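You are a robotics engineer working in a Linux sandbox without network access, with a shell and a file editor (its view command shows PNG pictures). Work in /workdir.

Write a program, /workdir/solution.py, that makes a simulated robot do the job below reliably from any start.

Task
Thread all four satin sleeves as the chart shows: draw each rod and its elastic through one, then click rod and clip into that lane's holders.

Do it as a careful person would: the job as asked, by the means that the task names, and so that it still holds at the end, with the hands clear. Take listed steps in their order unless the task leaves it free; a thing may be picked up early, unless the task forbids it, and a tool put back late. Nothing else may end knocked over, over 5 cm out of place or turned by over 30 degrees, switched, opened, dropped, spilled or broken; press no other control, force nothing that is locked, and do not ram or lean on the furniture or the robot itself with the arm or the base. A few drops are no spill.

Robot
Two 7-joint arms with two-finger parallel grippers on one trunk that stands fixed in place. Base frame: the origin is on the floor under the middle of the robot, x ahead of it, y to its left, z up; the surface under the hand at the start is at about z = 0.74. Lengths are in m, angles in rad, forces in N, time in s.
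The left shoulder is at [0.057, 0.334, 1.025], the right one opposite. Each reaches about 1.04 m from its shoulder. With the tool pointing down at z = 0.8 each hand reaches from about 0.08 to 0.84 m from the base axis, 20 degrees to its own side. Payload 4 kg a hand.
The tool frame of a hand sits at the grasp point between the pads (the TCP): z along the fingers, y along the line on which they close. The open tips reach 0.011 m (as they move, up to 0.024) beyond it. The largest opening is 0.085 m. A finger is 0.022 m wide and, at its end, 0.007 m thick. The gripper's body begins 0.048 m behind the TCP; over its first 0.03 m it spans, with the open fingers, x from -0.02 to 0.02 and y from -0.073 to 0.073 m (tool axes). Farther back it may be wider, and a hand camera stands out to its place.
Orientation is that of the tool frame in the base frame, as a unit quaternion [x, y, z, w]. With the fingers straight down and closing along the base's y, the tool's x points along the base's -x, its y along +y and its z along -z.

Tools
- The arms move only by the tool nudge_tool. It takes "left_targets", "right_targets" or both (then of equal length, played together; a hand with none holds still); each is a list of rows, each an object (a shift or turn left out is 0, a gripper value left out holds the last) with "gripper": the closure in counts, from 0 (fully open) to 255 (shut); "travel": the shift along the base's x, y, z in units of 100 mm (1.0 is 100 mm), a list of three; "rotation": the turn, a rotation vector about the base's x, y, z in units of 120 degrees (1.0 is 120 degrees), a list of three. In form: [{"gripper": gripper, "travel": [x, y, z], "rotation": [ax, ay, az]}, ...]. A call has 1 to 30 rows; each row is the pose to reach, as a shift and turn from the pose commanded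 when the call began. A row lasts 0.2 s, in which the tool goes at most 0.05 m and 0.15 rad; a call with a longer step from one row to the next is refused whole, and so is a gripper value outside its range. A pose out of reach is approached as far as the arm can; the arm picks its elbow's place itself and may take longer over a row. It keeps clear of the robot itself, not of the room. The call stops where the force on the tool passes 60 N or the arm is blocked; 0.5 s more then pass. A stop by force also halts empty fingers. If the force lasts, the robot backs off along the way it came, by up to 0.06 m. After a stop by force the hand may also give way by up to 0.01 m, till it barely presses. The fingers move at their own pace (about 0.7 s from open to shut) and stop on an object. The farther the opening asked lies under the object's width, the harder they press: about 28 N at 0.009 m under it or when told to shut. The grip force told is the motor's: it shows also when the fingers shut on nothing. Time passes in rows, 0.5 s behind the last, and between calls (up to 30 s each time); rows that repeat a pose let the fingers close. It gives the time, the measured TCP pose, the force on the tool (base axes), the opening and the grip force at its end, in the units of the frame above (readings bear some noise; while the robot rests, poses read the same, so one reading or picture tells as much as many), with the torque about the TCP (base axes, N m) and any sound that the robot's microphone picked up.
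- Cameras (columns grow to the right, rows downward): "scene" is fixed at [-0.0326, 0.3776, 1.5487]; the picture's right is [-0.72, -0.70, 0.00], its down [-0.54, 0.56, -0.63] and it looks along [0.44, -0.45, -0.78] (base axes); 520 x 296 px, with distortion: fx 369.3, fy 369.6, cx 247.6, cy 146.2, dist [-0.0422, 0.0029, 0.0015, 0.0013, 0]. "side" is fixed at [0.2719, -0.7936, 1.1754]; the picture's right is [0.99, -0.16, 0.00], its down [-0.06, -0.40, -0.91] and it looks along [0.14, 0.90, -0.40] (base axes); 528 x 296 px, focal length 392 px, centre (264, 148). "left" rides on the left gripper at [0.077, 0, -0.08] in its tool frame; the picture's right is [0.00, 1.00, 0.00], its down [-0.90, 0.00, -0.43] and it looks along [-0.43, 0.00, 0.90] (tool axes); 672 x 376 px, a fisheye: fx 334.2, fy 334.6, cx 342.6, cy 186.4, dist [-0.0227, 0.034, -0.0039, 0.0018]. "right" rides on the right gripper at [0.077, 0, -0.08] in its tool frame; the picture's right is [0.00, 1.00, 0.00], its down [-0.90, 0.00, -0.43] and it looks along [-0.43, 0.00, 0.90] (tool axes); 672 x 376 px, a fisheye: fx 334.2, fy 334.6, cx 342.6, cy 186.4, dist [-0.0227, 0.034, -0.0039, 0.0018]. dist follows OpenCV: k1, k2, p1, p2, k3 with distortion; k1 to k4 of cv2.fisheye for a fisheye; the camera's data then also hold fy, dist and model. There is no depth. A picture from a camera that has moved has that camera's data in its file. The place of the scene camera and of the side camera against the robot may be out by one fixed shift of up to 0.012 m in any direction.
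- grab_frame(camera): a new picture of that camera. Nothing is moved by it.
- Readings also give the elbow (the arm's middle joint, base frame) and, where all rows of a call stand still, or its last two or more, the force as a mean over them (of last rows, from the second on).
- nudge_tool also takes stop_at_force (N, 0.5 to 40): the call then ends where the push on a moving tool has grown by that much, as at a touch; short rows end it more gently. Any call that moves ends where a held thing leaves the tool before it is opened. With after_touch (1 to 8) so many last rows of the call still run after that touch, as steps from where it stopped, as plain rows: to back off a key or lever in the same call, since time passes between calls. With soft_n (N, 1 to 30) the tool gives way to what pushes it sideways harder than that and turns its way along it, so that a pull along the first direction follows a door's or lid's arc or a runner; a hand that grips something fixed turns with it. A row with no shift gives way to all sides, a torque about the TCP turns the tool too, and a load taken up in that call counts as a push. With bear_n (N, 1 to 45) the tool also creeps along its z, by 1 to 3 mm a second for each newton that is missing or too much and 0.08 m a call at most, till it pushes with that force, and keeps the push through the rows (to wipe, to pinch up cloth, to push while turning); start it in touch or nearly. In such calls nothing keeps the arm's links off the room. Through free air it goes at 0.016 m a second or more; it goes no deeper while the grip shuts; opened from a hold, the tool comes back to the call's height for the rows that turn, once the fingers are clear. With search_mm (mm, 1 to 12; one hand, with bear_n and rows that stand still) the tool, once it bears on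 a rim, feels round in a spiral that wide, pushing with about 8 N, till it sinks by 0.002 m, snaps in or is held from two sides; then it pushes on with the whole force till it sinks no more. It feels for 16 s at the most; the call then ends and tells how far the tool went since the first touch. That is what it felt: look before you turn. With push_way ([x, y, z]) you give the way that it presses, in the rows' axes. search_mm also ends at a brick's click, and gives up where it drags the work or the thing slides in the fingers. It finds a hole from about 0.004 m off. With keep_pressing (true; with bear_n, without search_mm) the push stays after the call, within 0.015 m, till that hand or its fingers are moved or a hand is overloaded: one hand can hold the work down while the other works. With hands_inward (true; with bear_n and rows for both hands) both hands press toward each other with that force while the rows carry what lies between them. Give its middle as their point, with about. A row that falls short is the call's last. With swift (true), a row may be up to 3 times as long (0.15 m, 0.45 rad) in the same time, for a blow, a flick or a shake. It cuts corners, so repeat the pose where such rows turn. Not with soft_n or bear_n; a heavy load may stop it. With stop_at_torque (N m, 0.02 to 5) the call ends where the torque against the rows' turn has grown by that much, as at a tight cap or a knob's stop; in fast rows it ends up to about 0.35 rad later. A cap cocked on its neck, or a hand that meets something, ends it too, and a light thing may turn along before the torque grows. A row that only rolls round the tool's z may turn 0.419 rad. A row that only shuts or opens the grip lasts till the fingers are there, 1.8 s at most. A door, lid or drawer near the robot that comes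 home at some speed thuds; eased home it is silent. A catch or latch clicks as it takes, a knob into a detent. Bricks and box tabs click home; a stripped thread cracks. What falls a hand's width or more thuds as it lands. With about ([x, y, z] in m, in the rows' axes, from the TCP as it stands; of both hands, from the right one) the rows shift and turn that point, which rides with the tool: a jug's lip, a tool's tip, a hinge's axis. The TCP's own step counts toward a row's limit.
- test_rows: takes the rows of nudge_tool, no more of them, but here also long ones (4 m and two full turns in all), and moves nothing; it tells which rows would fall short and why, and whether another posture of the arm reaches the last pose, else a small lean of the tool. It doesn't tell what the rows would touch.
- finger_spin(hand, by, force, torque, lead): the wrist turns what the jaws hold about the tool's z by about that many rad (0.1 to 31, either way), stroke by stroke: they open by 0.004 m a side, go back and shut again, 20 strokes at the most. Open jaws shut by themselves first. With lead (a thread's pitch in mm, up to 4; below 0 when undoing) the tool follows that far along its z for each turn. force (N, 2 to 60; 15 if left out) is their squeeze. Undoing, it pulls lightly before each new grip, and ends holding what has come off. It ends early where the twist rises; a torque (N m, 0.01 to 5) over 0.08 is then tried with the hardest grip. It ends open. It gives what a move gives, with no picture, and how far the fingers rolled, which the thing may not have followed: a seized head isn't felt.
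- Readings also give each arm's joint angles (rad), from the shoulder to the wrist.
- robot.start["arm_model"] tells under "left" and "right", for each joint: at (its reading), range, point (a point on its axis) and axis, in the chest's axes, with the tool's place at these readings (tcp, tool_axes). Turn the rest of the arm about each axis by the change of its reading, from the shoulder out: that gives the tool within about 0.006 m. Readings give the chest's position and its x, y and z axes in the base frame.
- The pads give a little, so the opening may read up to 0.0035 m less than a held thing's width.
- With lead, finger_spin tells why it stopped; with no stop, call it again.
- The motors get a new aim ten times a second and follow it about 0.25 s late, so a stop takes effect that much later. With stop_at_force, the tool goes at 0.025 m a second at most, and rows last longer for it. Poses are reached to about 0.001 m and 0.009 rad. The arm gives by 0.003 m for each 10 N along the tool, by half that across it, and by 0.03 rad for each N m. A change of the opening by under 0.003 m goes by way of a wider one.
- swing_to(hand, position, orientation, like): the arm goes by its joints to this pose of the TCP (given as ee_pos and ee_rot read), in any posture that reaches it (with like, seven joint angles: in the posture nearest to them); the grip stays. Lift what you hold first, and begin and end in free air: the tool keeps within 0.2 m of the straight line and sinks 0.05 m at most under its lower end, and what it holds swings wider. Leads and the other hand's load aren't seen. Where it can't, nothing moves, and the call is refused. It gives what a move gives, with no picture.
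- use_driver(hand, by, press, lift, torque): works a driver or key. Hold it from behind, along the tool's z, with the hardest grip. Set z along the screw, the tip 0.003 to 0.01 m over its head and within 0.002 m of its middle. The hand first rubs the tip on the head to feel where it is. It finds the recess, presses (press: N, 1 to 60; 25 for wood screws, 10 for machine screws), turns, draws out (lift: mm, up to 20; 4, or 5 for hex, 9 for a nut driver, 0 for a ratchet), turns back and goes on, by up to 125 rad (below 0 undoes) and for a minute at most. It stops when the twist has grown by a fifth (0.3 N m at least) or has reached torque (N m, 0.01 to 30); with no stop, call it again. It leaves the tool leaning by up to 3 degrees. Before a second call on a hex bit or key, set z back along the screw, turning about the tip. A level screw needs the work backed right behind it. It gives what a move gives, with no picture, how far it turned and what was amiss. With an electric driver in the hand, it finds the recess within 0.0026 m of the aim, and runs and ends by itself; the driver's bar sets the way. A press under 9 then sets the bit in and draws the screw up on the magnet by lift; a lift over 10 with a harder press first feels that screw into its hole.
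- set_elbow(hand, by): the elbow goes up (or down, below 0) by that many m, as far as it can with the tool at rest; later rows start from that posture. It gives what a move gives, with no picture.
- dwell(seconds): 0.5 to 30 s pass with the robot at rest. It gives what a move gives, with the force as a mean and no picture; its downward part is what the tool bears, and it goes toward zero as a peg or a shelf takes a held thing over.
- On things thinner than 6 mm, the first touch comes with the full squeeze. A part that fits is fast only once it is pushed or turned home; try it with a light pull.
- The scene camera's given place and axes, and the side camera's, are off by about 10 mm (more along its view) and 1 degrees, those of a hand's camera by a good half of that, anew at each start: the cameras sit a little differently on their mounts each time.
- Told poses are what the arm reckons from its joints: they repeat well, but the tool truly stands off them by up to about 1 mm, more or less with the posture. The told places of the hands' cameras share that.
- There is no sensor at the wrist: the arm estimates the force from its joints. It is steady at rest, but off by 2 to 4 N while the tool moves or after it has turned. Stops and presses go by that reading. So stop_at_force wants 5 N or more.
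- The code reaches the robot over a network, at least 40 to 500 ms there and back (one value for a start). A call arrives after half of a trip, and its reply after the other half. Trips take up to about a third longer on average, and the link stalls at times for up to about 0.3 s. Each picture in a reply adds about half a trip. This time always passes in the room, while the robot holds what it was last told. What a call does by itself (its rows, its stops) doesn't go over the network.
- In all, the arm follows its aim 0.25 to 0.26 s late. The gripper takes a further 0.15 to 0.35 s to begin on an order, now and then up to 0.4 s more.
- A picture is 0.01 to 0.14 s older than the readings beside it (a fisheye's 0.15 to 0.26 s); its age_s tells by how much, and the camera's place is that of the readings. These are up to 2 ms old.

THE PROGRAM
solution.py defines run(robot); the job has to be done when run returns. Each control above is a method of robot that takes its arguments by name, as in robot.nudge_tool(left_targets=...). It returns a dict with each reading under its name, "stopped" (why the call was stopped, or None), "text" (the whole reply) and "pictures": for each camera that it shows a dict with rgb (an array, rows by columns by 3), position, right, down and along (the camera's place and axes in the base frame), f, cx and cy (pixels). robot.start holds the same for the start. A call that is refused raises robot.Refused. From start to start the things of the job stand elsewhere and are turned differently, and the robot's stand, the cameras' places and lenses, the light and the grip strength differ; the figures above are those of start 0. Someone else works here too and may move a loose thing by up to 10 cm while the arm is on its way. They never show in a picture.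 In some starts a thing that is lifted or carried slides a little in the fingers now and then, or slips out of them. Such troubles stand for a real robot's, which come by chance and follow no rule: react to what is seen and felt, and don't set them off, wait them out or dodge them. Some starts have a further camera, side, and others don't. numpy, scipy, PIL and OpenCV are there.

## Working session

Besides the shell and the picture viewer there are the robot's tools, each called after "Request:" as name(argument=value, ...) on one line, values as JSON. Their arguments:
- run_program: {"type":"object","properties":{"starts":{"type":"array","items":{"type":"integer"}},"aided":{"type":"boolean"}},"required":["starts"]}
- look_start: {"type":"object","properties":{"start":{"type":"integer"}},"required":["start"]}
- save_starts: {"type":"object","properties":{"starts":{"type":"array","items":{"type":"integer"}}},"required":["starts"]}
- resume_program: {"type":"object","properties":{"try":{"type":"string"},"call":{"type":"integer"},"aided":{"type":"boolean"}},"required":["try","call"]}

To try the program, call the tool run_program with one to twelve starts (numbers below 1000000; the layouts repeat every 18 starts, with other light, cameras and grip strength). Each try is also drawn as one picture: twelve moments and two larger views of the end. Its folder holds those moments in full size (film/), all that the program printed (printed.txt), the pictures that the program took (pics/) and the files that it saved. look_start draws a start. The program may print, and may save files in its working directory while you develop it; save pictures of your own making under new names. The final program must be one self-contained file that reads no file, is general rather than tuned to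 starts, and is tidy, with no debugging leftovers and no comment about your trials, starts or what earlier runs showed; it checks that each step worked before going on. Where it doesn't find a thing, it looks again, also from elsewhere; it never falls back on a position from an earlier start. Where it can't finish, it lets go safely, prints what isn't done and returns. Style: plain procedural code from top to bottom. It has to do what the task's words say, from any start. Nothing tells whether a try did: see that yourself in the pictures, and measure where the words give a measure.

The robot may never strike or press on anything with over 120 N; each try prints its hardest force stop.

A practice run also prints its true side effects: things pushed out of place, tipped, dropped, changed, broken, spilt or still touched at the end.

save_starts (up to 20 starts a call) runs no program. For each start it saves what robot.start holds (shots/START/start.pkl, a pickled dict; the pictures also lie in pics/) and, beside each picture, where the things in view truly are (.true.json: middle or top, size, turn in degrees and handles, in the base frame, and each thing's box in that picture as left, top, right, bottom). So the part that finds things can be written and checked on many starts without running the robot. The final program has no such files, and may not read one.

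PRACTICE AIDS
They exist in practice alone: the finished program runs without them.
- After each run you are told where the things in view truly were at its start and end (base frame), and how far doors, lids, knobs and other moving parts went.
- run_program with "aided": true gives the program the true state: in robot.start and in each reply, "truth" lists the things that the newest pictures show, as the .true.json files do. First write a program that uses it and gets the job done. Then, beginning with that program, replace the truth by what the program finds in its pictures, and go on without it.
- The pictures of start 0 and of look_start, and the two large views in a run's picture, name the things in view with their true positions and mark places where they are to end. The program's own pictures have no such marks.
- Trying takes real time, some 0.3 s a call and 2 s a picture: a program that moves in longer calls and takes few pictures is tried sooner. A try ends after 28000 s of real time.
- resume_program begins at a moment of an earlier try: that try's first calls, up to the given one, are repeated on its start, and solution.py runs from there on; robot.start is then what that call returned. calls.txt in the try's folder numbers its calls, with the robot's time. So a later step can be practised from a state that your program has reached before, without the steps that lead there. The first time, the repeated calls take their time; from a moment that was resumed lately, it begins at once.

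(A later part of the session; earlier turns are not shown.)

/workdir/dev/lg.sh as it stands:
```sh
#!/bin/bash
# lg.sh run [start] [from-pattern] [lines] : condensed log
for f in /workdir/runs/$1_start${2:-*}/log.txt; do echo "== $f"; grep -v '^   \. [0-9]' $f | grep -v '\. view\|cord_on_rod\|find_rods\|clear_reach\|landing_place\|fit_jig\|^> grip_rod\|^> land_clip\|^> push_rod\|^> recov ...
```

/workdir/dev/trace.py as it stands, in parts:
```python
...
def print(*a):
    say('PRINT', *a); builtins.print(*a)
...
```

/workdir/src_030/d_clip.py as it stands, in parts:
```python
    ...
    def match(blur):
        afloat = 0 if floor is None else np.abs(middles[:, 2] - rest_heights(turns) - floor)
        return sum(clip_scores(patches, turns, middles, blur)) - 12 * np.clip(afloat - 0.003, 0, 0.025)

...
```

```bash
cd /workdir; for s in 2 12 17; do grep -n -B3 -A28 '^> turn_clip' runs/033_start$s/log.txt | grep -v '\. view' | head -60 | cut -c1-170; echo; done | head -150
```

```text
202-   . 242.5 l [146.3, 264.0, 109.3] [91.0, 0.0, -2.0] F [2.0, -1.1, -0.7] w 0.0852 e 0.37  
204-  = fit_clip clip [98.2, 241.3, 2.8] yaw -119 tilt 135 sc 0.60 0.58 err [-0.0, 1.3, 1.2] true -120.0 135
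205:> turn_clip 2
206-   . 245.2 l [114.2, 269.0, 117.1] [61.0, 0.0, 0.0] F [-0.2, 1.3, -2.8] w 0.0304 e 0.4  
207-   . 246.1 l [113.9, 269.5, 87.1] [61.0, 0.0, 0.0] F [-0.7, -0.2, -1.4] w 0.0304 e 0.39  
209-  = refit_clip clip [97.0, 242.7, 2.2] yaw -120 tilt 135 sc 0.56 0.52 err [-1.1, 2.6, 0.5] true -120.0 135
210-   . 248.7 l [114.2, 268.6, 46.8] [61.0, 0.0, 0.0] F [1.0, 1.4, 1.5] w 0.0304 e 0.38  
211-   . 250.2 l [114.3, 268.5, 46.9] [61.0, 0.0, 0.0] F [0.4, 1.3, 2.0] w 0.0124 e 0.38  
212-  = turning_place [0.464, 0.0192, 0.8421]
213-   . 251.6 l [113.7, 268.9, 103.8] [61.0, 0.0, 0.0] F [-1.4, 1.8, -0.1] w 0.0124 e 0.4  
214-   . 253.1 l [95.1, 254.8, 103.8] [91.0, 0.0, 0.0] F [1.7, 1.3, -0.1] w 0.0124 e 0.37  
215-   . 256.0 l [95.2, 254.7, 49.0] [91.0, 0.0, 0.0] F [-0.8, -0.4, -0.1] w 0.0124 e 0.35  
216-   . 257.7 l [95.1, 254.6, 49.0] [91.0, 0.0, 0.0] F [-0.8, -0.5, 0.2] w 0.0352 e 0.35  
217-   . 258.9 l [95.3, 254.9, 74.2] [91.0, 0.0, 0.0] F [-2.2, 1.5, 1.5] w 0.0352 e 0.36  
218-   . 259.8 l [94.6, 254.9, 109.7] [91.0, 0.0, 0.0] F [-0.2, -1.1, -0.5] w 0.0352 e 0.37  
219-   . 261.5 l [55.2, 233.2, 109.2] [91.0, 0.0, 0.0] F [0.2, -0.8, 0.8] w 0.0852 e 0.37  
221-   . 262.9 l [134.7, 233.6, 109.3] [91.0, 0.0, 0.0] F [0.9, -2.4, -0.1] w 0.0852 e 0.36  
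223-  = fit_clip clip [94.7, 220.9, 4.1] yaw -90 tilt 137 sc 0.62 0.37 err [-4.2, -0.1, 1.1] true -90.0 135
224:> turn_clip 2
225-   . 266.8 l [117.6, 253.9, 110.2] [170.0, -13.0, -0.0] F [1.9, -1.0, 1.2] w 0.03 e 0.37  
226-   . 269.5 l [100.0, 274.2, 110.6] [249.0, -25.0, -0.0] F [0.3, -0.1, 0.9] w 0.03 e 0.38  
227-   . 270.9 l [94.9, 280.0, 110.0] [270.0, -29.0, -0.0] F [-1.7, 0.6, 0.5] w 0.03 e 0.38  
228-   . 271.8 l [95.5, 280.3, 80.5] [270.0, -29.0, -0.0] F [-2.3, 0.4, 1.7] w 0.03 e 0.37  
230-  = refit_clip clip [95.2, 222.8, -0.2] yaw -92 tilt 133 sc 0.72 0.13 err [-0.3, 1.6, -0.6] true -90.0 135
231-   . 274.2 l [95.0, 261.5, 44.5] [270.0, -29.0, -0.0] F [3.3, 0.3, -0.7] w 0.03 e 0.35  
232-   . 275.7 l [94.8, 261.3, 44.7] [270.0, -29.0, -0.0] F [3.2, 0.6, -0.7] w 0.0124 e 0.35  
233-  = turning_place [0.464, 0.0192, 0.8421]
234-   . 277.1 l [95.4, 261.1, 102.4] [270.0, -29.0, -0.0] F [0.6, 0.9, -1.7] w 0.0124 e 0.37  
235-   . 278.2 l [94.3, 258.3, 100.7] [266.0, -17.0, -4.0] F [2.7, -2.0, -2.1] w 0.0124 e 0.34  
236-   . 280.9 l [93.6, 256.3, 100.4] [263.0, -5.0, -8.0] F [3.3, -1.9, -2.7] w 0.0124 e 0.35  
237-   . 282.1 l [92.3, 253.6, 98.9] [259.0, 7.0, -12.0] F [3.7, -1.2, -1.7] w 0.0124 e 0.3  
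238-   . 283.2 l [92.0, 250.7, 98.4] [255.0, 19.0, -17.0] F [2.8, -2.3, -1.6] w 0.0124 e 0.25  
239-   . 286.2 l [91.0, 249.0, 97.6] [251.0, 31.0, -21.0] F [4.0, -2.7, -2.4] w 0.0124 e 0.26  
240-   . 287.3 l [89.7, 245.9, 96.7] [247.0, 43.0, -25.0] F [4.1, -4.0, -3.0] w 0.0124 e 0.22  
241-   . 288.5 l [88.7, 243.9, 95.8] [243.0, 55.0, -29.0] F [2.5, -4.6, -1.8] w 0.0124 e 0.19  
242-   . 289.4 l [89.0, 243.5, 95.5] [243.0, 57.0, -30.0] F [2.1, -2.9, -1.3] w 0.0124 e 0.19  
243-   . 292.1 l [89.5, 243.4, 41.8] [243.0, 57.0, -30.0] F [1.4, 0.2, -1.6] w 0.0124 e 0.18  
244-   . 293.7 l [89.5, 243.3, 41.9] [243.0, 57.0, -30.0] F [1.3, -0.3, -1.3] w 0.0352 e 0.18  
245-   . 294.6 l [78.3, 223.7, 52.2] [243.0, 57.0, -30.0] F [0.5, 0.5, -0.9] w 0.0352 e 0.17  
246-   . 295.8 l [78.4, 223.6, 109.3] [243.0, 57.0, -30.0] F [0.3, -0.7, -1.9] w 0.0352 e 0.18  
247-   . 297.5 l [76.4, 237.4, 109.8] [213.0, 46.0, -24.0] F [1.3, -0.7, -1.9] w 0.0852 e 0.23  
248-   . 299.3 l [74.8, 249.9, 110.0] [183.0, 35.0, -18.0] F [1.7, 0.2, -0.3] w 0.0852 e 0.29  
249-   . 301.0 l [73.1, 264.0, 109.7] [153.0, 23.0, -12.0] F [0.9, 0.2, 2.9] w 0.0852 e 0.35  
250-   . 302.8 l [71.5, 277.4, 109.1] [123.0, 12.0, -6.0] F [-0.1, 0.7, 1.0] w 0.0852 e 0.42  
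251-   . 304.3 l [70.1, 289.7, 109.6] [95.0, 2.0, -1.0] F [-1.6, 4.0, 0.0] w 0.0852 e 0.49  
252-   . 305.3 l [69.5, 291.5, 108.9] [91.0, 0.0, 0.0] F [-0.7, 3.7, 0.1] w 0.0852 e 0.51  

586-   . 767.2 l [99.3, 290.4, 109.4] [90.0, 0.0, 0.0] F [0.4, 0.1, 1.2] w 0.0852 e 0.43  
588-  = fit_clip clip [64.6, 213.4, 1.4] yaw -166 tilt 135 sc 0.59 0.64 err [-0.3, 0.2, 0.0] true -167.0 135
589:> turn_clip 0
590-   . 771.4 l [95.1, 220.9, 116.1] [14.0, 0.0, 0.0] F [-0.9, 1.1, 1.1] w 0.0304 e 0.42  
591-   . 772.5 l [95.1, 221.7, 85.7] [14.0, 0.0, 0.0] F [0.5, 1.3, 1.9] w 0.0304 e 0.42  
593-  = refit_clip clip [64.9, 211.6, 2.0] yaw -165 tilt 135 sc 0.38 0.58 err [-0.0, -1.3, 0.4] true -167.0 135
594-   . 775.3 l [94.9, 221.2, 45.4] [14.0, 0.0, 0.0] F [-0.4, -0.2, -0.6] w 0.0304 e 0.42  
595-   . 777.2 l [94.8, 221.2, 45.3] [14.0, 0.0, 0.0] F [-0.4, -0.4, -0.4] w 0.0124 e 0.42  
596-  = turning_place [0.5092, 0.0584, 0.8423]
597-   . 778.6 l [94.8, 220.9, 104.5] [14.0, 0.0, 0.0] F [-0.1, -0.2, -1.6] w 0.0124 e 0.42  
598-   . 781.5 l [-15.6, 235.4, 104.0] [90.0, 0.0, 0.0] F [-1.8, -1.7, -2.2] w 0.0124 e 0.4  
599-   . 784.4 l [-15.7, 235.0, 49.3] [90.0, 0.0, 0.0] F [0.4, 0.9, 0.8] w 0.0124 e 0.38  
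600-   . 786.1 l [-15.7, 235.0, 49.5] [90.0, 0.0, 0.0] F [0.7, 0.9, 1.1] w 0.0348 e 0.38  
601-   . 787.4 l [-15.0, 234.7, 74.8] [90.0, 0.0, 0.0] F [1.2, -0.4, 1.7] w 0.0348 e 0.39  
602-   . 788.4 l [-15.8, 235.1, 109.8] [90.0, 0.0, 0.0] F [1.3, 0.9, 1.1] w 0.0348 e 0.4  
603-   . 790.2 l [-55.3, 213.7, 110.3] [90.0, 0.0, 0.0] F [1.1, 0.1, 0.8] w 0.0852 e 0.39  
605-   . 792.0 l [24.8, 213.4, 109.8] [90.0, 0.0, 0.0] F [0.6, 1.2, 1.4] w 0.0852 e 0.38  
607-  = fit_clip clip [-16.3, 203.3, 1.6] yaw -90 tilt 135 sc 0.67 0.69 err [-2.1, 0.6, -0.1] true -91.0 135
608:> turn_clip 0
609-   . 796.1 l [6.3, 234.3, 109.4] [169.0, -13.0, 0.0] F [1.0, 0.8, -0.2] w 0.03 e 0.4  
610-   . 798.9 l [-11.3, 255.0, 108.9] [248.0, -25.0, 0.0] F [2.6, -0.9, 1.1] w 0.03 e 0.42  
611-   . 800.4 l [-16.7, 261.1, 109.1] [270.0, -29.0, 0.0] F [2.3, 0.1, 1.1] w 0.03 e 0.42  
612-   . 801.5 l [-16.1, 261.7, 78.7] [270.0, -29.0, 0.0] F [2.6, -0.3, 1.2] w 0.03 e 0.42  
614-  = refit_clip clip [-16.6, 201.5, 1.7] yaw -87 tilt 134 sc 0.69 0.19 err [-2.7, -1.4, 1.0] true -91.0 135
615-   . 804.1 l [-16.9, 242.0, 43.7] [270.0, -29.0, 0.0] F [-0.6, -0.4, 1.3] w 0.03 e 0.41  
616-   . 806.0 l [-17.0, 242.0, 43.9] [270.0, -29.0, 0.0] F [-0.6, -0.5, 1.5] w 0.0124 e 0.41  
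617-  = turning_place [0.5092, 0.0584, 0.8423]
618-   . 807.5 l [-16.7, 241.7, 102.0] [270.0, -29.0, 0.0] F [-1.0, 0.1, -1.2] w 0.0124 e 0.41  
619-   . 808.8 l [-17.0, 239.5, 101.3] [267.0, -16.0, -3.0] F [-1.6, 0.1, -1.1] w 0.0124 e 0.36  
620-   . 810.0 l [-17.5, 236.7, 100.0] [264.0, -4.0, -6.0] F [-2.5, -0.1, -0.7] w 0.0124 e 0.31  
621-   . 811.3 l [-18.3, 234.1, 99.8] [261.0, 8.0, -9.0] F [-0.8, -0.1, -1.2] w 0.0124 e 0.26  
622-   . 812.6 l [-18.0, 231.7, 99.1] [258.0, 20.0, -13.0] F [-2.3, -0.4, -0.8] w 0.0124 e 0.21  
623-   . 813.9 l [-19.2, 229.0, 98.4] [255.0, 32.0, -16.0] F [-3.4, 0.5, -0.9] w 0.0124 e 0.16  
624-   . 817.3 l [-19.5, 226.0, 97.2] [252.0, 44.0, -19.0] F [-2.0, 0.4, -2.2] w 0.0124 e 0.19  
625-   . 818.5 l [-20.6, 223.5, 96.0] [250.0, 57.0, -22.0] F [-3.3, 0.5, -2.5] w 0.0124 e 0.16  
626-   . 819.7 l [-20.4, 223.4, 95.1] [249.0, 60.0, -23.0] F [-3.0, 1.1, -2.1] w 0.0124 e 0.15  
627-   . 822.6 l [-19.9, 223.4, 37.5] [249.0, 60.0, -23.0] F [-0.6, 0.9, -0.4] w 0.0124 e 0.14  
628-   . 824.5 l [-19.9, 223.5, 37.6] [249.0, 60.0, -23.0] F [-0.5, 0.8, -0.3] w 0.0348 e 0.14  
629-   . 825.6 l [-28.6, 202.1, 48.7] [249.0, 60.0, -23.0] F [-0.9, -0.8, -1.5] w 0.0348 e 0.14  
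630-   . 826.9 l [-28.4, 202.7, 109.3] [249.0, 60.0, -23.0] F [-0.2, 0.7, -1.4] w 0.0348 e 0.15  
631-   . 828.8 l [-31.3, 216.3, 110.3] [218.0, 48.0, -19.0] F [-0.6, -1.2, 0.0] w 0.0852 e 0.19  
632-   . 830.7 l [-34.0, 231.0, 109.7] [186.0, 36.0, -14.0] F [0.4, -1.6, 1.4] w 0.0852 e 0.26  
633-   . 832.6 l [-37.7, 244.8, 110.1] [155.0, 25.0, -9.0] F [2.2, -1.5, 0.7] w 0.0852 e 0.33  
634-   . 834.4 l [-40.5, 259.2, 109.7] [124.0, 13.0, -5.0] F [1.1, -0.6, 1.4] w 0.0852 e 0.41  
635-   . 836.3 l [-43.5, 272.8, 109.4] [93.0, 1.0, -0.0] F [1.1, -1.4, 0.5] w 0.0852 e 0.49  
636-   . 837.4 l [-43.7, 274.3, 109.9] [90.0, 0.0, 0.0] F [1.8, -1.6, 1.2] w 0.0852 e 0.5  

203-   . 305.8 l [136.7, 230.7, 109.6] [91.0, 0.0, 0.0] F [-1.1, -1.3, 0.2] w 0.0851 e 0.33  
205-  = fit_clip clip [87.0, 208.7, 2.4] yaw -128 tilt 136 sc 0.66 0.60 err [-1.2, 1.0, 0.1] true -129.0 135
206:> turn_clip 2
207-   . 309.4 l [107.2, 234.3, 116.3] [52.0, 0.0, 0.0] F [1.4, -1.4, 1.9] w 0.0301 e 0.36  
208-   . 310.6 l [107.5, 234.8, 86.1] [52.0, 0.0, 0.0] F [0.4, -1.6, 1.5] w 0.0301 e 0.36  
210-  = refit_clip clip [87.8, 208.8, 0.4] yaw -129 tilt 140 sc 0.69 0.55 err [-0.1, 1.1, -4.0] true -129.0 135
211-   . 314.0 l [107.0, 234.9, 46.1] [52.0, 0.0, 0.0] F [0.5, 1.5, -0.5] w 0.0301 e 0.35  
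212-   . 316.0 l [107.0, 234.8, 46.4] [52.0, 0.0, 0.0] F [0.8, 1.1, -0.6] w 0.0124 e 0.35  
213-  = turning_place [0.4661, 0.1871, 0.842]
214-   . 317.7 l [107.2, 234.0, 104.5] [52.0, 0.0, 0.0] F [0.4, 1.4, -0.9] w 0.0124 e 0.36  
215-   . 319.8 l [95.2, 245.4, 104.5] [91.0, 0.0, 0.0] F [-0.8, 0.7, 0.0] w 0.0124 e 0.34  
216-   . 322.9 l [95.0, 245.3, 48.4] [91.0, 0.0, 0.0] F [-1.3, 0.3, 0.2] w 0.0124 e 0.33  
217-   . 324.7 l [94.9, 245.3, 48.5] [91.0, 0.0, 0.0] F [-0.5, 0.2, -0.1] w 0.0353 e 0.33  
218-   . 326.2 l [95.8, 245.7, 74.4] [91.0, 0.0, 0.0] F [0.5, -0.4, -1.4] w 0.0353 e 0.34  
219-   . 327.4 l [95.1, 245.5, 110.0] [91.0, 0.0, 0.0] F [1.2, 1.2, -1.0] w 0.0353 e 0.34  
220-   . 329.4 l [55.4, 223.0, 109.8] [91.0, 0.0, 0.0] F [0.5, 1.2, -0.8] w 0.0851 e 0.34  
222-   . 331.6 l [135.2, 223.0, 109.6] [91.0, 0.0, 0.0] F [-0.5, -0.2, -0.5] w 0.0851 e 0.33  
224-  = fit_clip clip [94.7, 212.2, 2.5] yaw -89 tilt 135 sc 0.63 0.66 err [-1.4, 1.2, 0.5] true -90.0 135
225:> turn_clip 2
226-   . 336.5 l [117.6, 243.8, 109.9] [170.0, -13.0, -0.0] F [-0.9, 1.8, 0.3] w 0.0301 e 0.34  
227-   . 339.8 l [100.2, 264.4, 110.0] [249.0, -25.0, -0.0] F [0.1, 1.3, -0.4] w 0.0301 e 0.35  
228-   . 341.4 l [94.6, 270.8, 109.6] [271.0, -29.0, -0.0] F [1.1, -0.8, -0.1] w 0.0301 e 0.36  
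229-   . 342.7 l [94.9, 270.5, 79.8] [271.0, -29.0, -0.0] F [0.1, 0.1, 1.1] w 0.0304 e 0.36  
231-  = refit_clip clip [95.0, 209.3, 1.6] yaw -87 tilt 133 sc 0.74 0.17 err [-1.4, -2.0, 1.1] true -90.0 135
232-   . 345.8 l [94.5, 250.7, 44.5] [271.0, -29.0, -0.0] F [1.5, 1.2, -0.5] w 0.0301 e 0.35  
233-   . 347.9 l [94.7, 251.1, 44.9] [271.0, -29.0, -0.0] F [1.5, 1.2, -0.7] w 0.0124 e 0.35  
234-  = turning_place [0.4661, 0.1871, 0.842]
235-   . 349.6 l [94.6, 251.6, 103.0] [271.0, -29.0, -0.0] F [-0.2, 0.4, -0.3] w 0.0124 e 0.35  
236-   . 351.1 l [95.2, 248.6, 101.7] [269.0, -16.0, -2.0] F [-0.5, -0.2, 0.3] w 0.0124 e 0.31  
237-   . 352.5 l [94.3, 246.2, 100.7] [268.0, -4.0, -3.0] F [0.4, 0.3, -0.5] w 0.0124 e 0.25  
238-   . 354.0 l [94.1, 243.5, 99.8] [267.0, 9.0, -5.0] F [0.4, 1.3, -1.0] w 0.0124 e 0.19  
239-   . 355.5 l [93.8, 241.6, 99.1] [265.0, 21.0, -6.0] F [-0.4, 0.2, -2.0] w 0.0124 e 0.13  
240-   . 359.4 l [93.5, 238.6, 98.2] [264.0, 34.0, -7.0] F [0.1, 0.8, -0.9] w 0.0124 e 0.18  
241-   . 360.9 l [94.0, 236.2, 97.7] [262.0, 47.0, -9.0] F [-0.1, 0.8, -0.1] w 0.0124 e 0.13  
242-   . 362.4 l [93.1, 233.5, 96.3] [261.0, 59.0, -10.0] F [-0.3, 0.1, -0.4] w 0.0124 e 0.08  
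243-   . 363.6 l [92.9, 232.9, 96.5] [261.0, 63.0, -11.0] F [0.8, 0.7, -1.9] w 0.0124 e 0.07  
244-   . 366.8 l [93.4, 233.4, 38.9] [261.0, 63.0, -11.0] F [-0.7, -0.1, 1.5] w 0.0124 e 0.05  
245-   . 368.9 l [93.3, 233.3, 39.1] [261.0, 63.0, -11.0] F [-0.7, 0.2, 0.8] w 0.0353 e 0.05  
246-   . 370.1 l [89.2, 210.6, 50.1] [261.0, 63.0, -11.0] F [-0.8, 0.7, 1.2] w 0.0353 e 0.05  
247-   . 371.6 l [89.5, 210.5, 110.6] [261.0, 63.0, -11.0] F [-0.4, 0.0, -0.4] w 0.0353 e 0.07  
248-   . 373.7 l [83.9, 225.9, 110.2] [227.0, 51.0, -8.0] F [-0.1, -0.6, 0.1] w 0.0851 e 0.13  
249-   . 375.7 l [78.2, 240.6, 110.7] [194.0, 38.0, -6.0] F [-1.0, -2.2, -0.6] w 0.0851 e 0.2  
250-   . 377.8 l [72.3, 255.5, 110.1] [160.0, 26.0, -4.0] F [-2.4, -1.2, 0.3] w 0.0851 e 0.28  
251-   . 379.9 l [67.3, 270.7, 111.0] [127.0, 14.0, -2.0] F [-0.9, -1.8, 1.4] w 0.0851 e 0.36  
252-   . 382.0 l [61.5, 285.3, 110.4] [94.0, 1.0, -0.0] F [-0.7, -1.3, 1.1] w 0.0851 e 0.45  
253-   . 383.2 l [60.9, 286.4, 110.5] [91.0, 0.0, 0.0] F [-1.3, -0.7, 1.0] w 0.0851 e 0.46  
```

```bash
cd /workdir; cat runs/03[23]_start*/log.txt | grep -o "\['.*" | sed 's/[0-9.]\+/N/g' | sort | uniq -c | sort -rn | head -30 | cut -c1-260; grep -h PRINT runs/03[023]_start*/log.txt | sed 's/.*lane: //' | sort | uniq -c | sort -rn; head -5 runs/033_start2/calls.txt | cut -c1-200
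```

```text
    145 ['heard: snap']
     16 ['the left upper arm leant on something, up to N N']
     15 ['heard: pop']
      2 ['heard: thud']
     22 the rod's nose isn't to be seen
      9 stopped in row 2 (left hand): the arm was blocked (upper arm on something outside); the commanded pose is now the measured one
      6 the clip has been moved
      4 the fingers met something beside the rod
      4 the clip isn't in the hand as it should be
      4 the clip doesn't click into its tray
      3 the fingers didn't close on the clip's handle
      3 PRINT not done: red lane
      2 the jig has moved
      1 the rod doesn't lie in its holder
      1 the fingers didn't close on the rod alone
      1 stopped in row 7 (left hand): the force on the tool changed by as much as was asked; the commanded pose now lies on the row's line, as far along as the tool got
      1 stopped in row 6 (left hand): the force on the tool changed by as much as was asked; the commanded pose now lies on the row's line, as far along as the tool got
      1 stopped in row 2 (right hand): the force on the tool passed its limit at 60 N (the readings are from after the stop); the commanded pose is now the measured one
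      1 stopped in row 2 (left hand): the held thing left the tool; the commanded pose is now the measured one
      1 PRINT not done: yellow lane
      1 PRINT not done: white lane
      1 PRINT not done: blue lane
1 1.2 s nudge_tool
2 2.2 s nudge_tool
3 4.2 s nudge_tool
4 7.5 s swing_to
5 8.2 s nudge_tool
```

```bash
cd /workdir; cat > dev/t_seq.py <<'E'
import sys,re,glob
for r in sys.argv[1:]:
  for f in sorted(glob.glob('runs/%s_start*/log.txt'%r),key=lambda s:int(re.search(r'start(\d+)',s).group(1))):
    out='';last=None
    for l in open(f):
        if l.startswith('> feed_rod'): out+=' |'
        m=re.match(r'  = fit_clip clip \[(.*?), (.*?), .*? tilt (\d+)',l)
        if m: last='%s@%d'%(m.group(3),float(m.group(2)))
        if l.startswith('> push_clip_over'): out+=' %s P'%last
        if l.startswith('> turn_clip'): out+=' %s T'%last
        if l.startswith('> take_nose'): out+=' %s'%last
        if l.startswith('PRINT'): out+=' !'
    print(re.search(r'start(\d+)',f).group(1),out)
E
python dev/t_seq.py 032 033
```

```text
1  | 99@214 P 43@209 P 29@211 | 90@229 P 1@226 ! | 98@237 P 1@232 | 99@228 P 1@222
3  | 7@229 | 99@236 P 1@232 | 98@234 P 1@230 | 90@226 P 1@230
4  | 110@277 P 0@225 | 98@236 P 1@233 | 111@269 P ! 94@258 P 0@217 | 135@213 T 135@208 T ! 134@208 T ! 135@208 T ! 135@208 T ! 135@208 T ! 135@208 T ! 135@208 T ! 135@208 T ! !
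5  | 99@246 P 0@245 | 0@248 | 97@264 P 76@268 P 1@258 | 1@244
6  | 98@208 P 1@207 | 109@264 P 6@200 | 0@249 | 99@236 P 99@240 P 91@227 P 1@218
9  | 4@187 ! | 99@255 P 4@239 | 136@239 T 134@239 T 135@228 T 0@230 | 99@241 P 1@232
10  | 7@251 | 99@249 P 76@249 P 4@242 | 1@198 | 90@247 P 1@245
11  | 17@215 | 98@233 P 0@218 | 0@283 T 1@254 | 98@234 P 1@237
2  | 0@186 | 135@241 T 137@220 T 8@280 | 113@284 P 5@228 | 1@273
4  | 99@193 P 26@191 ! 12@74 T ! 13@70 T ! 13@71 T ! 18@78 T 67@87 P | 98@218 P 98@221 P 1@227 | 136@210 T 6@259 | 99@235 P 1@231
7  | 137@231 T 6@287 | 100@243 P 6@225 | 112@269 P 7@213 | 114@292 P 1@231
12  | 98@233 P 1@239 | 99@245 P 98@249 P 1@236 | 99@237 P 1@230 | 135@213 T 135@203 T 8@261
13  | 99@228 P 73@229 P 4@227 | 99@243 P 90@229 P 3@227 | 1@264 | 1@318
14  | 82@235 P 7@240 | 1@230 | 109@305 P 109@340 P 109@340 P 108@339 P 109@328 P ! ! ! ! ! ! ! 1@370 ! !
15  | 1@240 | 89@244 P 1@244 | 90@212 P 2@202 | 90@257 P 1@252
16  | 99@234 P 98@238 P 6@226 | 110@277 P 1@284 | 90@254 P 1@254 | 98@231 P 1@217
17  | 1@214 | 136@208 T 135@212 T 8@275 | 1@211 | 98@245 P 76@246 P 1@244
```

```bash
cd /workdir; grep -l "60 N\|jig has moved" runs/03[023]_start*/log.txt; grep -n -B12 -A6 "PRINT.*60 N" runs/03[023]_start*/log.txt | cut -c1-200 | sed 's/^runs\/...._\?start//' | head -40; W=150 dev/lg.sh 033 4 . 45
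```

```text
runs/030_start3/log.txt
3/log.txt-419-   . 486.6 r [23.9, -48.4, 59.4] [-90.0, -0.0, -0.0] F [0.4, -0.7, -0.9] w 0.0244 e -0.13  
3/log.txt-420-   . 488.0 r [24.0, -48.3, 110.7] [-90.0, -0.0, -0.0] F [0.2, -0.6, -0.7] w 0.0244 e -0.14  
3/log.txt-421-> take_nose 2
3/log.txt-422-   . 490.1 r [63.6, -125.3, 110.2] [-91.0, 0.0, 0.0] F [0.1, 0.5, 0.4] w 0.0848 e -0.18  
3/log.txt-423-   . view 77 right
3/log.txt-424-   . 492.2 r [-21.7, -125.4, 110.0] [-91.0, 0.0, 0.0] F [2.5, 0.7, 0.7] w 0.0848 e -0.18  
3/log.txt-425-   . view 78 right
3/log.txt-426-  = fit_jig [[430.4, -159.4, 752.1, -15.0], 0.9113]
3/log.txt-427-  = find_nose rod [19.5, 99.4, 30.0]>[25.5, -50.5, 30.0] 0.90 0.00 err [-7.7, 99.7, 9.1] yaw -6.6
3/log.txt-428-> grip_rod 0.148
3/log.txt-429-   . 494.9 r [23.7, -49.3, 114.9] [-89.0, 0.0, 0.0] F [0.5, -4.0, -3.2] w 0.0199 e -0.14  
3/log.txt-430-   . 496.1 r [23.8, -47.3, 97.6] [-89.0, 0.0, 0.0] F [0.8, -0.3, -0.6] w 0.0199 e -0.14 stopped in row 2 (right hand): the force on the tool passed its limit at 60 N (the r
3/log.txt:431:PRINT blue lane: stopped in row 2 (right hand): the force on the tool passed its limit at 60 N (the readings are from after the stop); the commanded pose is now the measure
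3/log.txt-432-> recover
3/log.txt-433-   . 497.5 r [24.3, -47.6, 98.1] [-89.0, 0.0, 0.0] F [-0.1, -0.2, -1.0] w 0.0241 e -0.14  ['stops so far: 1, the hardest at 60 N']
3/log.txt-434-PRINT not done: blue lane
3/log.txt-435-   . 499.4 l [61.0, 105.9, 71.9] [89.0, 2.0, 0.0] F [-0.5, 0.6, 0.3] w 0.0123 e 0.28 stopped in row 6 (left hand): the force on the tool changed by as much as was asked (ha
3/log.txt-436-   . 501.4 l [61.4, 106.7, 72.1] [89.0, 2.0, 0.0] F [-1.2, 1.3, -0.7] w 0.0249 e 0.28  ['stops so far: 1, the hardest at 60 N']
3/log.txt-437-   . 502.6 l [60.6, 107.0, 109.7] [89.0, 2.0, 0.0] F [-0.3, -0.1, -3.2] w 0.0249 e 0.28  ['stops so far: 1, the hardest at 60 N']
== /workdir/runs/033_start4/log.txt
> feed_rod 3 4
  = inspect_rod [rod [100.1, 210.5, 13.2]>[100.9, 60.5, 13.1] 0.70 0.60 err [0.7, 0.1, -0.8] yaw -0.6, []]
> take_clip 3
  = fit_clip clip [96.0, 193.8, 30.2] yaw -8 tilt 99 sc 0.55 0.33 err [0.7, -0.7, 0.3] true -8.0 98
> push_clip_over
  = fit_clip clip [94.1, 191.8, 13.2] yaw -3 tilt 26 sc 0.66 0.79 err [0.4, -0.5, -0.4] true -3.0 27
  = refit_clip clip [93.6, 189.7, 13.2] yaw -3 tilt 26 sc 0.66 0.74 err [-0.1, -2.6, -0.6] true -3.0 27
  = refit_clip clip [93.3, 188.6, 41.3] yaw -5 tilt 26 sc 0.83 0.48 err [0.2, -2.8, -3.5] true -3.0 26
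> take_nose 3
  = find_nose rod [103.4, 82.5, 30.0]>[100.4, -67.5, 30.0] 1.32 0.00 err [1.6, 2.4, 0.0] yaw -0.9
> draw_through 3
> press_clip 3
  = refit_clip clip [141.6, 66.3, 20.7] yaw -88 tilt 3 sc 0.63 0.69 err [1.2, 2.2, -2.2] true -88.0 3
  = refit_clip clip [140.3, 65.0, 16.4] yaw -90 tilt 0 sc 0.61 0.64 err [2.1, 2.0, -4.0] true -90.0 1
  = refit_clip clip [138.8, 65.0, 19.6] yaw -90 tilt 0 sc 0.64 0.66 err [2.0, 1.9, -2.9] true -91.0 1
  = refit_clip clip [153.8, 70.5, 12.1] yaw -69 tilt 18 sc 0.28 0.30 err [10.4, 5.0, -11.8] true -45.0 60
PRINT white lane: the clip isn't in the hand as it should be
> take_clip 3
  = fit_clip clip [126.8, 74.9, 7.3] yaw -102 tilt 12 sc 0.73 0.97 err [1.9, 2.4, -2.1] true -101.0 13
> turn_clip 3
  = refit_clip clip [127.5, 71.0, 9.8] yaw -102 tilt 12 sc 0.50 0.77 err [2.7, -1.1, -0.3] true -101.0 13
PRINT white lane: the fingers didn't close on the clip's handle
> take_clip 3
  = fit_clip clip [124.0, 70.8, 8.1] yaw -104 tilt 13 sc 0.73 0.95 err [2.0, 1.7, -2.1] true -103.0 13
> turn_clip 3
  = refit_clip clip [125.3, 66.5, 8.6] yaw -103 tilt 13 sc 0.54 0.78 err [3.3, -1.8, -2.6] true -103.0 13
PRINT white lane: the fingers didn't close on the clip's handle
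> take_clip 3
  = fit_clip clip [118.5, 71.8, 10.3] yaw -112 tilt 13 sc 0.64 0.99 err [1.3, 0.6, -1.2] true -112.0 13
> turn_clip 3
  = refit_clip clip [119.3, 69.2, 11.5] yaw -112 tilt 13 sc 0.45 0.93 err [2.3, -1.4, -0.9] true -112.0 13
PRINT white lane: the fingers didn't close on the clip's handle
> take_clip 3
  = fit_clip clip [113.0, 78.4, 14.4] yaw -125 tilt 18 sc 0.43 0.74 err [2.1, 0.7, -0.8] true -124.0 20
> turn_clip 3
  = refit_clip clip [114.0, 75.5, 14.1] yaw -124 tilt 20 sc 0.48 0.96 err [2.8, -1.6, -1.8] true -124.0 20
  = turning_place [0.5157, -0.0629, 0.842]
  = fit_clip clip [74.5, 87.3, 27.1] yaw -60 tilt 67 sc 0.64 0.54 err [0.5, 1.3, -1.8] true -60.0 68
> push_clip_over
  = fit_clip clip [65.4, 81.7, 8.3] yaw -71 tilt 14 sc 0.65 0.88 err [0.9, 1.1, -1.4] true -71.0 16
  = refit_clip clip [65.2, 80.4, 9.5] yaw -71 tilt 15 sc 0.54 0.90 err [0.7, 0.0, -0.8] true -71.0 16
  = refit_clip clip [64.9, 80.9, 45.5] yaw -71 tilt 14 sc 0.70 0.58 err [0.8, -0.5, -1.3] true -71.0 16
> draw_through 3
> press_clip 3
  = refit_clip clip [140.1, 65.6, 17.2] yaw -90 tilt 1 sc 0.67 0.68 err [1.6, 0.6, -2.3] true -90.0 2
```

```bash
cd /workdir; sed -n '/^> press_clip/,/^PRINT/p' runs/033_start4/log.txt | head -36 | grep -v "view\|fit_jig" | cut -c1-125; cat dev/t_press.py; python dev/t_press.py runs/033_start* | tail -45 | cut -c1-150
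```

```text
> press_clip 3
   . 148.8 l [137.0, 99.0, 69.7] [90.0, -2.0, -10.0] F [-0.5, -1.0, -0.2] w 0.0125 e 0.3  
  = refit_clip clip [141.6, 66.3, 20.7] yaw -88 tilt 3 sc 0.63 0.69 err [1.2, 2.2, -2.2] true -88.0 3
   . 150.2 l [136.1, 94.3, 64.7] [87.0, 0.0, -11.0] F [-1.2, 1.5, -0.9] w 0.0125 e 0.28  
   . 151.9 l [136.3, 95.0, 55.7] [87.0, 0.0, -11.0] F [1.2, -0.6, 0.6] w 0.0125 e 0.28  
   . 153.1 l [136.5, 94.7, 54.4] [87.0, 0.0, -11.0] F [-0.6, 0.2, 2.8] w 0.0125 e 0.28  
   . 154.3 l [136.7, 94.6, 54.3] [87.0, 0.0, -11.0] F [0.9, -0.4, 3.9] w 0.0125 e 0.28  
   . 155.5 l [136.7, 94.5, 54.0] [87.0, 0.0, -11.0] F [-2.1, 1.0, 4.6] w 0.0125 e 0.28  
   . 156.7 l [136.9, 94.3, 53.8] [87.0, 0.0, -11.0] F [-1.1, 0.9, 9.9] w 0.0125 e 0.28  
   . 158.0 l [136.2, 94.8, 68.8] [87.0, 0.0, -11.0] F [-2.2, -0.5, -0.9] w 0.0125 e 0.29  
  = refit_clip clip [140.3, 65.0, 16.4] yaw -90 tilt 0 sc 0.61 0.64 err [2.1, 2.0, -4.0] true -90.0 1
   . 159.4 l [136.4, 95.7, 66.3] [86.0, 0.0, -11.0] F [-0.8, 1.1, -1.2] w 0.0125 e 0.29  
   . 161.2 l [136.3, 95.6, 57.2] [86.0, 0.0, -11.0] F [0.4, 1.0, 2.0] w 0.0125 e 0.28  
   . 162.3 l [136.6, 95.4, 55.2] [86.0, 0.0, -11.0] F [-0.2, -0.9, -1.0] w 0.0125 e 0.28  
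   . 163.5 l [136.5, 95.2, 54.0] [86.0, 0.0, -11.0] F [0.7, 0.7, 4.1] w 0.0125 e 0.28  
   . 164.7 l [136.7, 95.0, 53.7] [86.0, 0.0, -11.0] F [-0.9, -0.1, 3.5] w 0.0125 e 0.28  
   . 165.9 l [136.8, 94.8, 53.6] [86.0, 0.0, -11.0] F [0.4, 0.0, 5.1] w 0.0125 e 0.28  
   . 167.3 l [135.1, 95.7, 70.3] [86.0, 0.0, -11.0] F [0.5, -1.3, -1.5] w 0.0125 e 0.29  
  = refit_clip clip [138.8, 65.0, 19.6] yaw -90 tilt 0 sc 0.64 0.66 err [2.0, 1.9, -2.9] true -91.0 1
   . 168.6 l [134.5, 95.5, 65.2] [85.0, -0.0, -11.0] F [-0.1, 1.6, -0.1] w 0.0125 e 0.29  
   . 170.4 l [134.9, 95.8, 56.6] [85.0, -0.0, -11.0] F [0.0, -4.7, 1.3] w 0.012 e 0.29  
   . 171.6 l [135.4, 95.9, 55.8] [85.0, -0.0, -11.0] F [2.6, 2.4, 4.9] w 0.012 e 0.29  
   . 172.7 l [136.3, 96.1, 54.7] [85.0, -0.0, -11.0] F [4.9, 0.5, 2.9] w 0.012 e 0.29  
   . 173.9 l [136.3, 96.4, 54.3] [85.0, -0.0, -11.0] F [2.5, 1.3, 8.1] w 0.012 e 0.29  
   . 175.1 l [135.9, 96.2, 53.9] [85.0, -0.0, -11.0] F [-0.3, 2.6, 8.2] w 0.012 e 0.28  
   . 176.5 l [135.6, 95.6, 68.2] [85.0, -0.0, -11.0] F [-1.0, -0.1, -3.8] w 0.0015 e 0.29  
  = refit_clip clip [153.8, 70.5, 12.1] yaw -69 tilt 18 sc 0.28 0.30 err [10.4, 5.0, -11.8] true -45.0 60
PRINT white lane: the clip isn't in the hand as it should be
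> press_clip 3
import sys,re
for r in sys.argv[1:]:
    L=open(r+'/log.txt').read().split('\n'); out=[]
    for i,l in enumerate(L):
        if l.startswith('> press_clip'):
            s=''; j=i+1; n=0
            while not L[j].startswith(('>','PRINT')):
                if 'refit' in L[j]: n+=1; e=re.search(r'err (\[.*?\])',L[j]); e=e.group(1) if e else ''
                if 'heard' in L[j] and ('snap' in L[j] or 'click' in L[j]):
                    m=re.search(r'l \[.*?, .*?, (.*?)\].*F \[.*?, .*?, (.*?)\]',L[j]); s='w%s F%s'%m.groups()
                j+=1
            out.append('L%s n%d %s %s'%(l[-1],n,s or 'FAIL',e.replace(' ','')))
    print(r[5:],' | '.join(out))
033_start12 L3 n1 w54.1 F4.7 [-1.8,0.9,-0.4] | L2 n1 w54.8 F0.6 [-1.1,1.6,-0.6] | L1 n1 w53.3 F1.4 [-1.0,1.2,-2.3] | L0 n1 w53.7 F1.6 [-1.1,1.1,-1.5]
033_start13 L3 n1 w56.1 F3.8 [-0.3,0.9,0.6] | L2 n1 w56.2 F3.7 [-0.1,0.4,0.7] | L1 n1 w55.3 F3.9 [-0.6,2.2,-0.7] | L0 n1 w56.1 F4.5 [-0.3,1.1,0.3]
033_start14 L3 n1 w55.6 F2.1 [-0.5,0.5,1.0] | L2 n1 w54.5 F3.7 [0.4,0.4,0.9]
033_start15 L3 n1 w54.1 F2.6 [0.2,0.4,0.7] | L2 n1 w54.4 F4.4 [-0.4,-1.0,1.7] | L1 n1 w54.5 F3.7 [-0.0,-0.4,-0.8] | L0 n1 w54.1 F3.3 [-0.9,1.2,-0.6]
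033_start16 L3 n3 w55.6 F1.1 [-0.4,1.9,-2.9] | L2 n1 w55.9 F3.7 [-0.6,-0.2,0.4] | L1 n4 w55.7 F1.1 [-0.4,2.0,-2.9] | L0 n4 w52.6 F1.8 [0.1,1.4,-2.4]
033_start17 L3 n1 w55.9 F3.3 [-1.6,1.9,-1.1] | L2 n1 w54.3 F2.5 [-1.3,0.5,1.0] | L1 n1 w56.0 F3.3 [-0.9,2.2,-2.2] | L0 n1 w53.6 F1.9 [-1.3,2.1,-1.0]
033_start2 L3 n1 w56.3 F3.9 [-0.8,1.4,-1.3] | L2 n1 w54.8 F3.9 [-0.8,1.0,0.2] | L1 n1 w52.7 F2.0 [-1.1,1.0,-0.6] | L0 n1 w55.4 F2.3 [-1.4,1.8,-0.5]
033_start4 L3 n4 FAIL [10.4,5.0,-11.8] | L3 n1 w53.7 F2.2 [1.6,0.6,-2.3] | L2 n1 w55.0 F4.0 [1.0,-0.2,0.9] | L1 n1 w55.5 F4.8 [0.9,0.4,-0.3] | L0 n1 w
033_start7 L3 n1 w55.2 F2.4 [0.6,0.5,0.8] | L2 n1 w55.0 F4.3 [1.1,0.9,-0.0] | L1 n1 w55.3 F4.0 [0.9,0.8,0.8] | L0 n1 w55.0 F1.5 [1.0,0.8,0.1]
```

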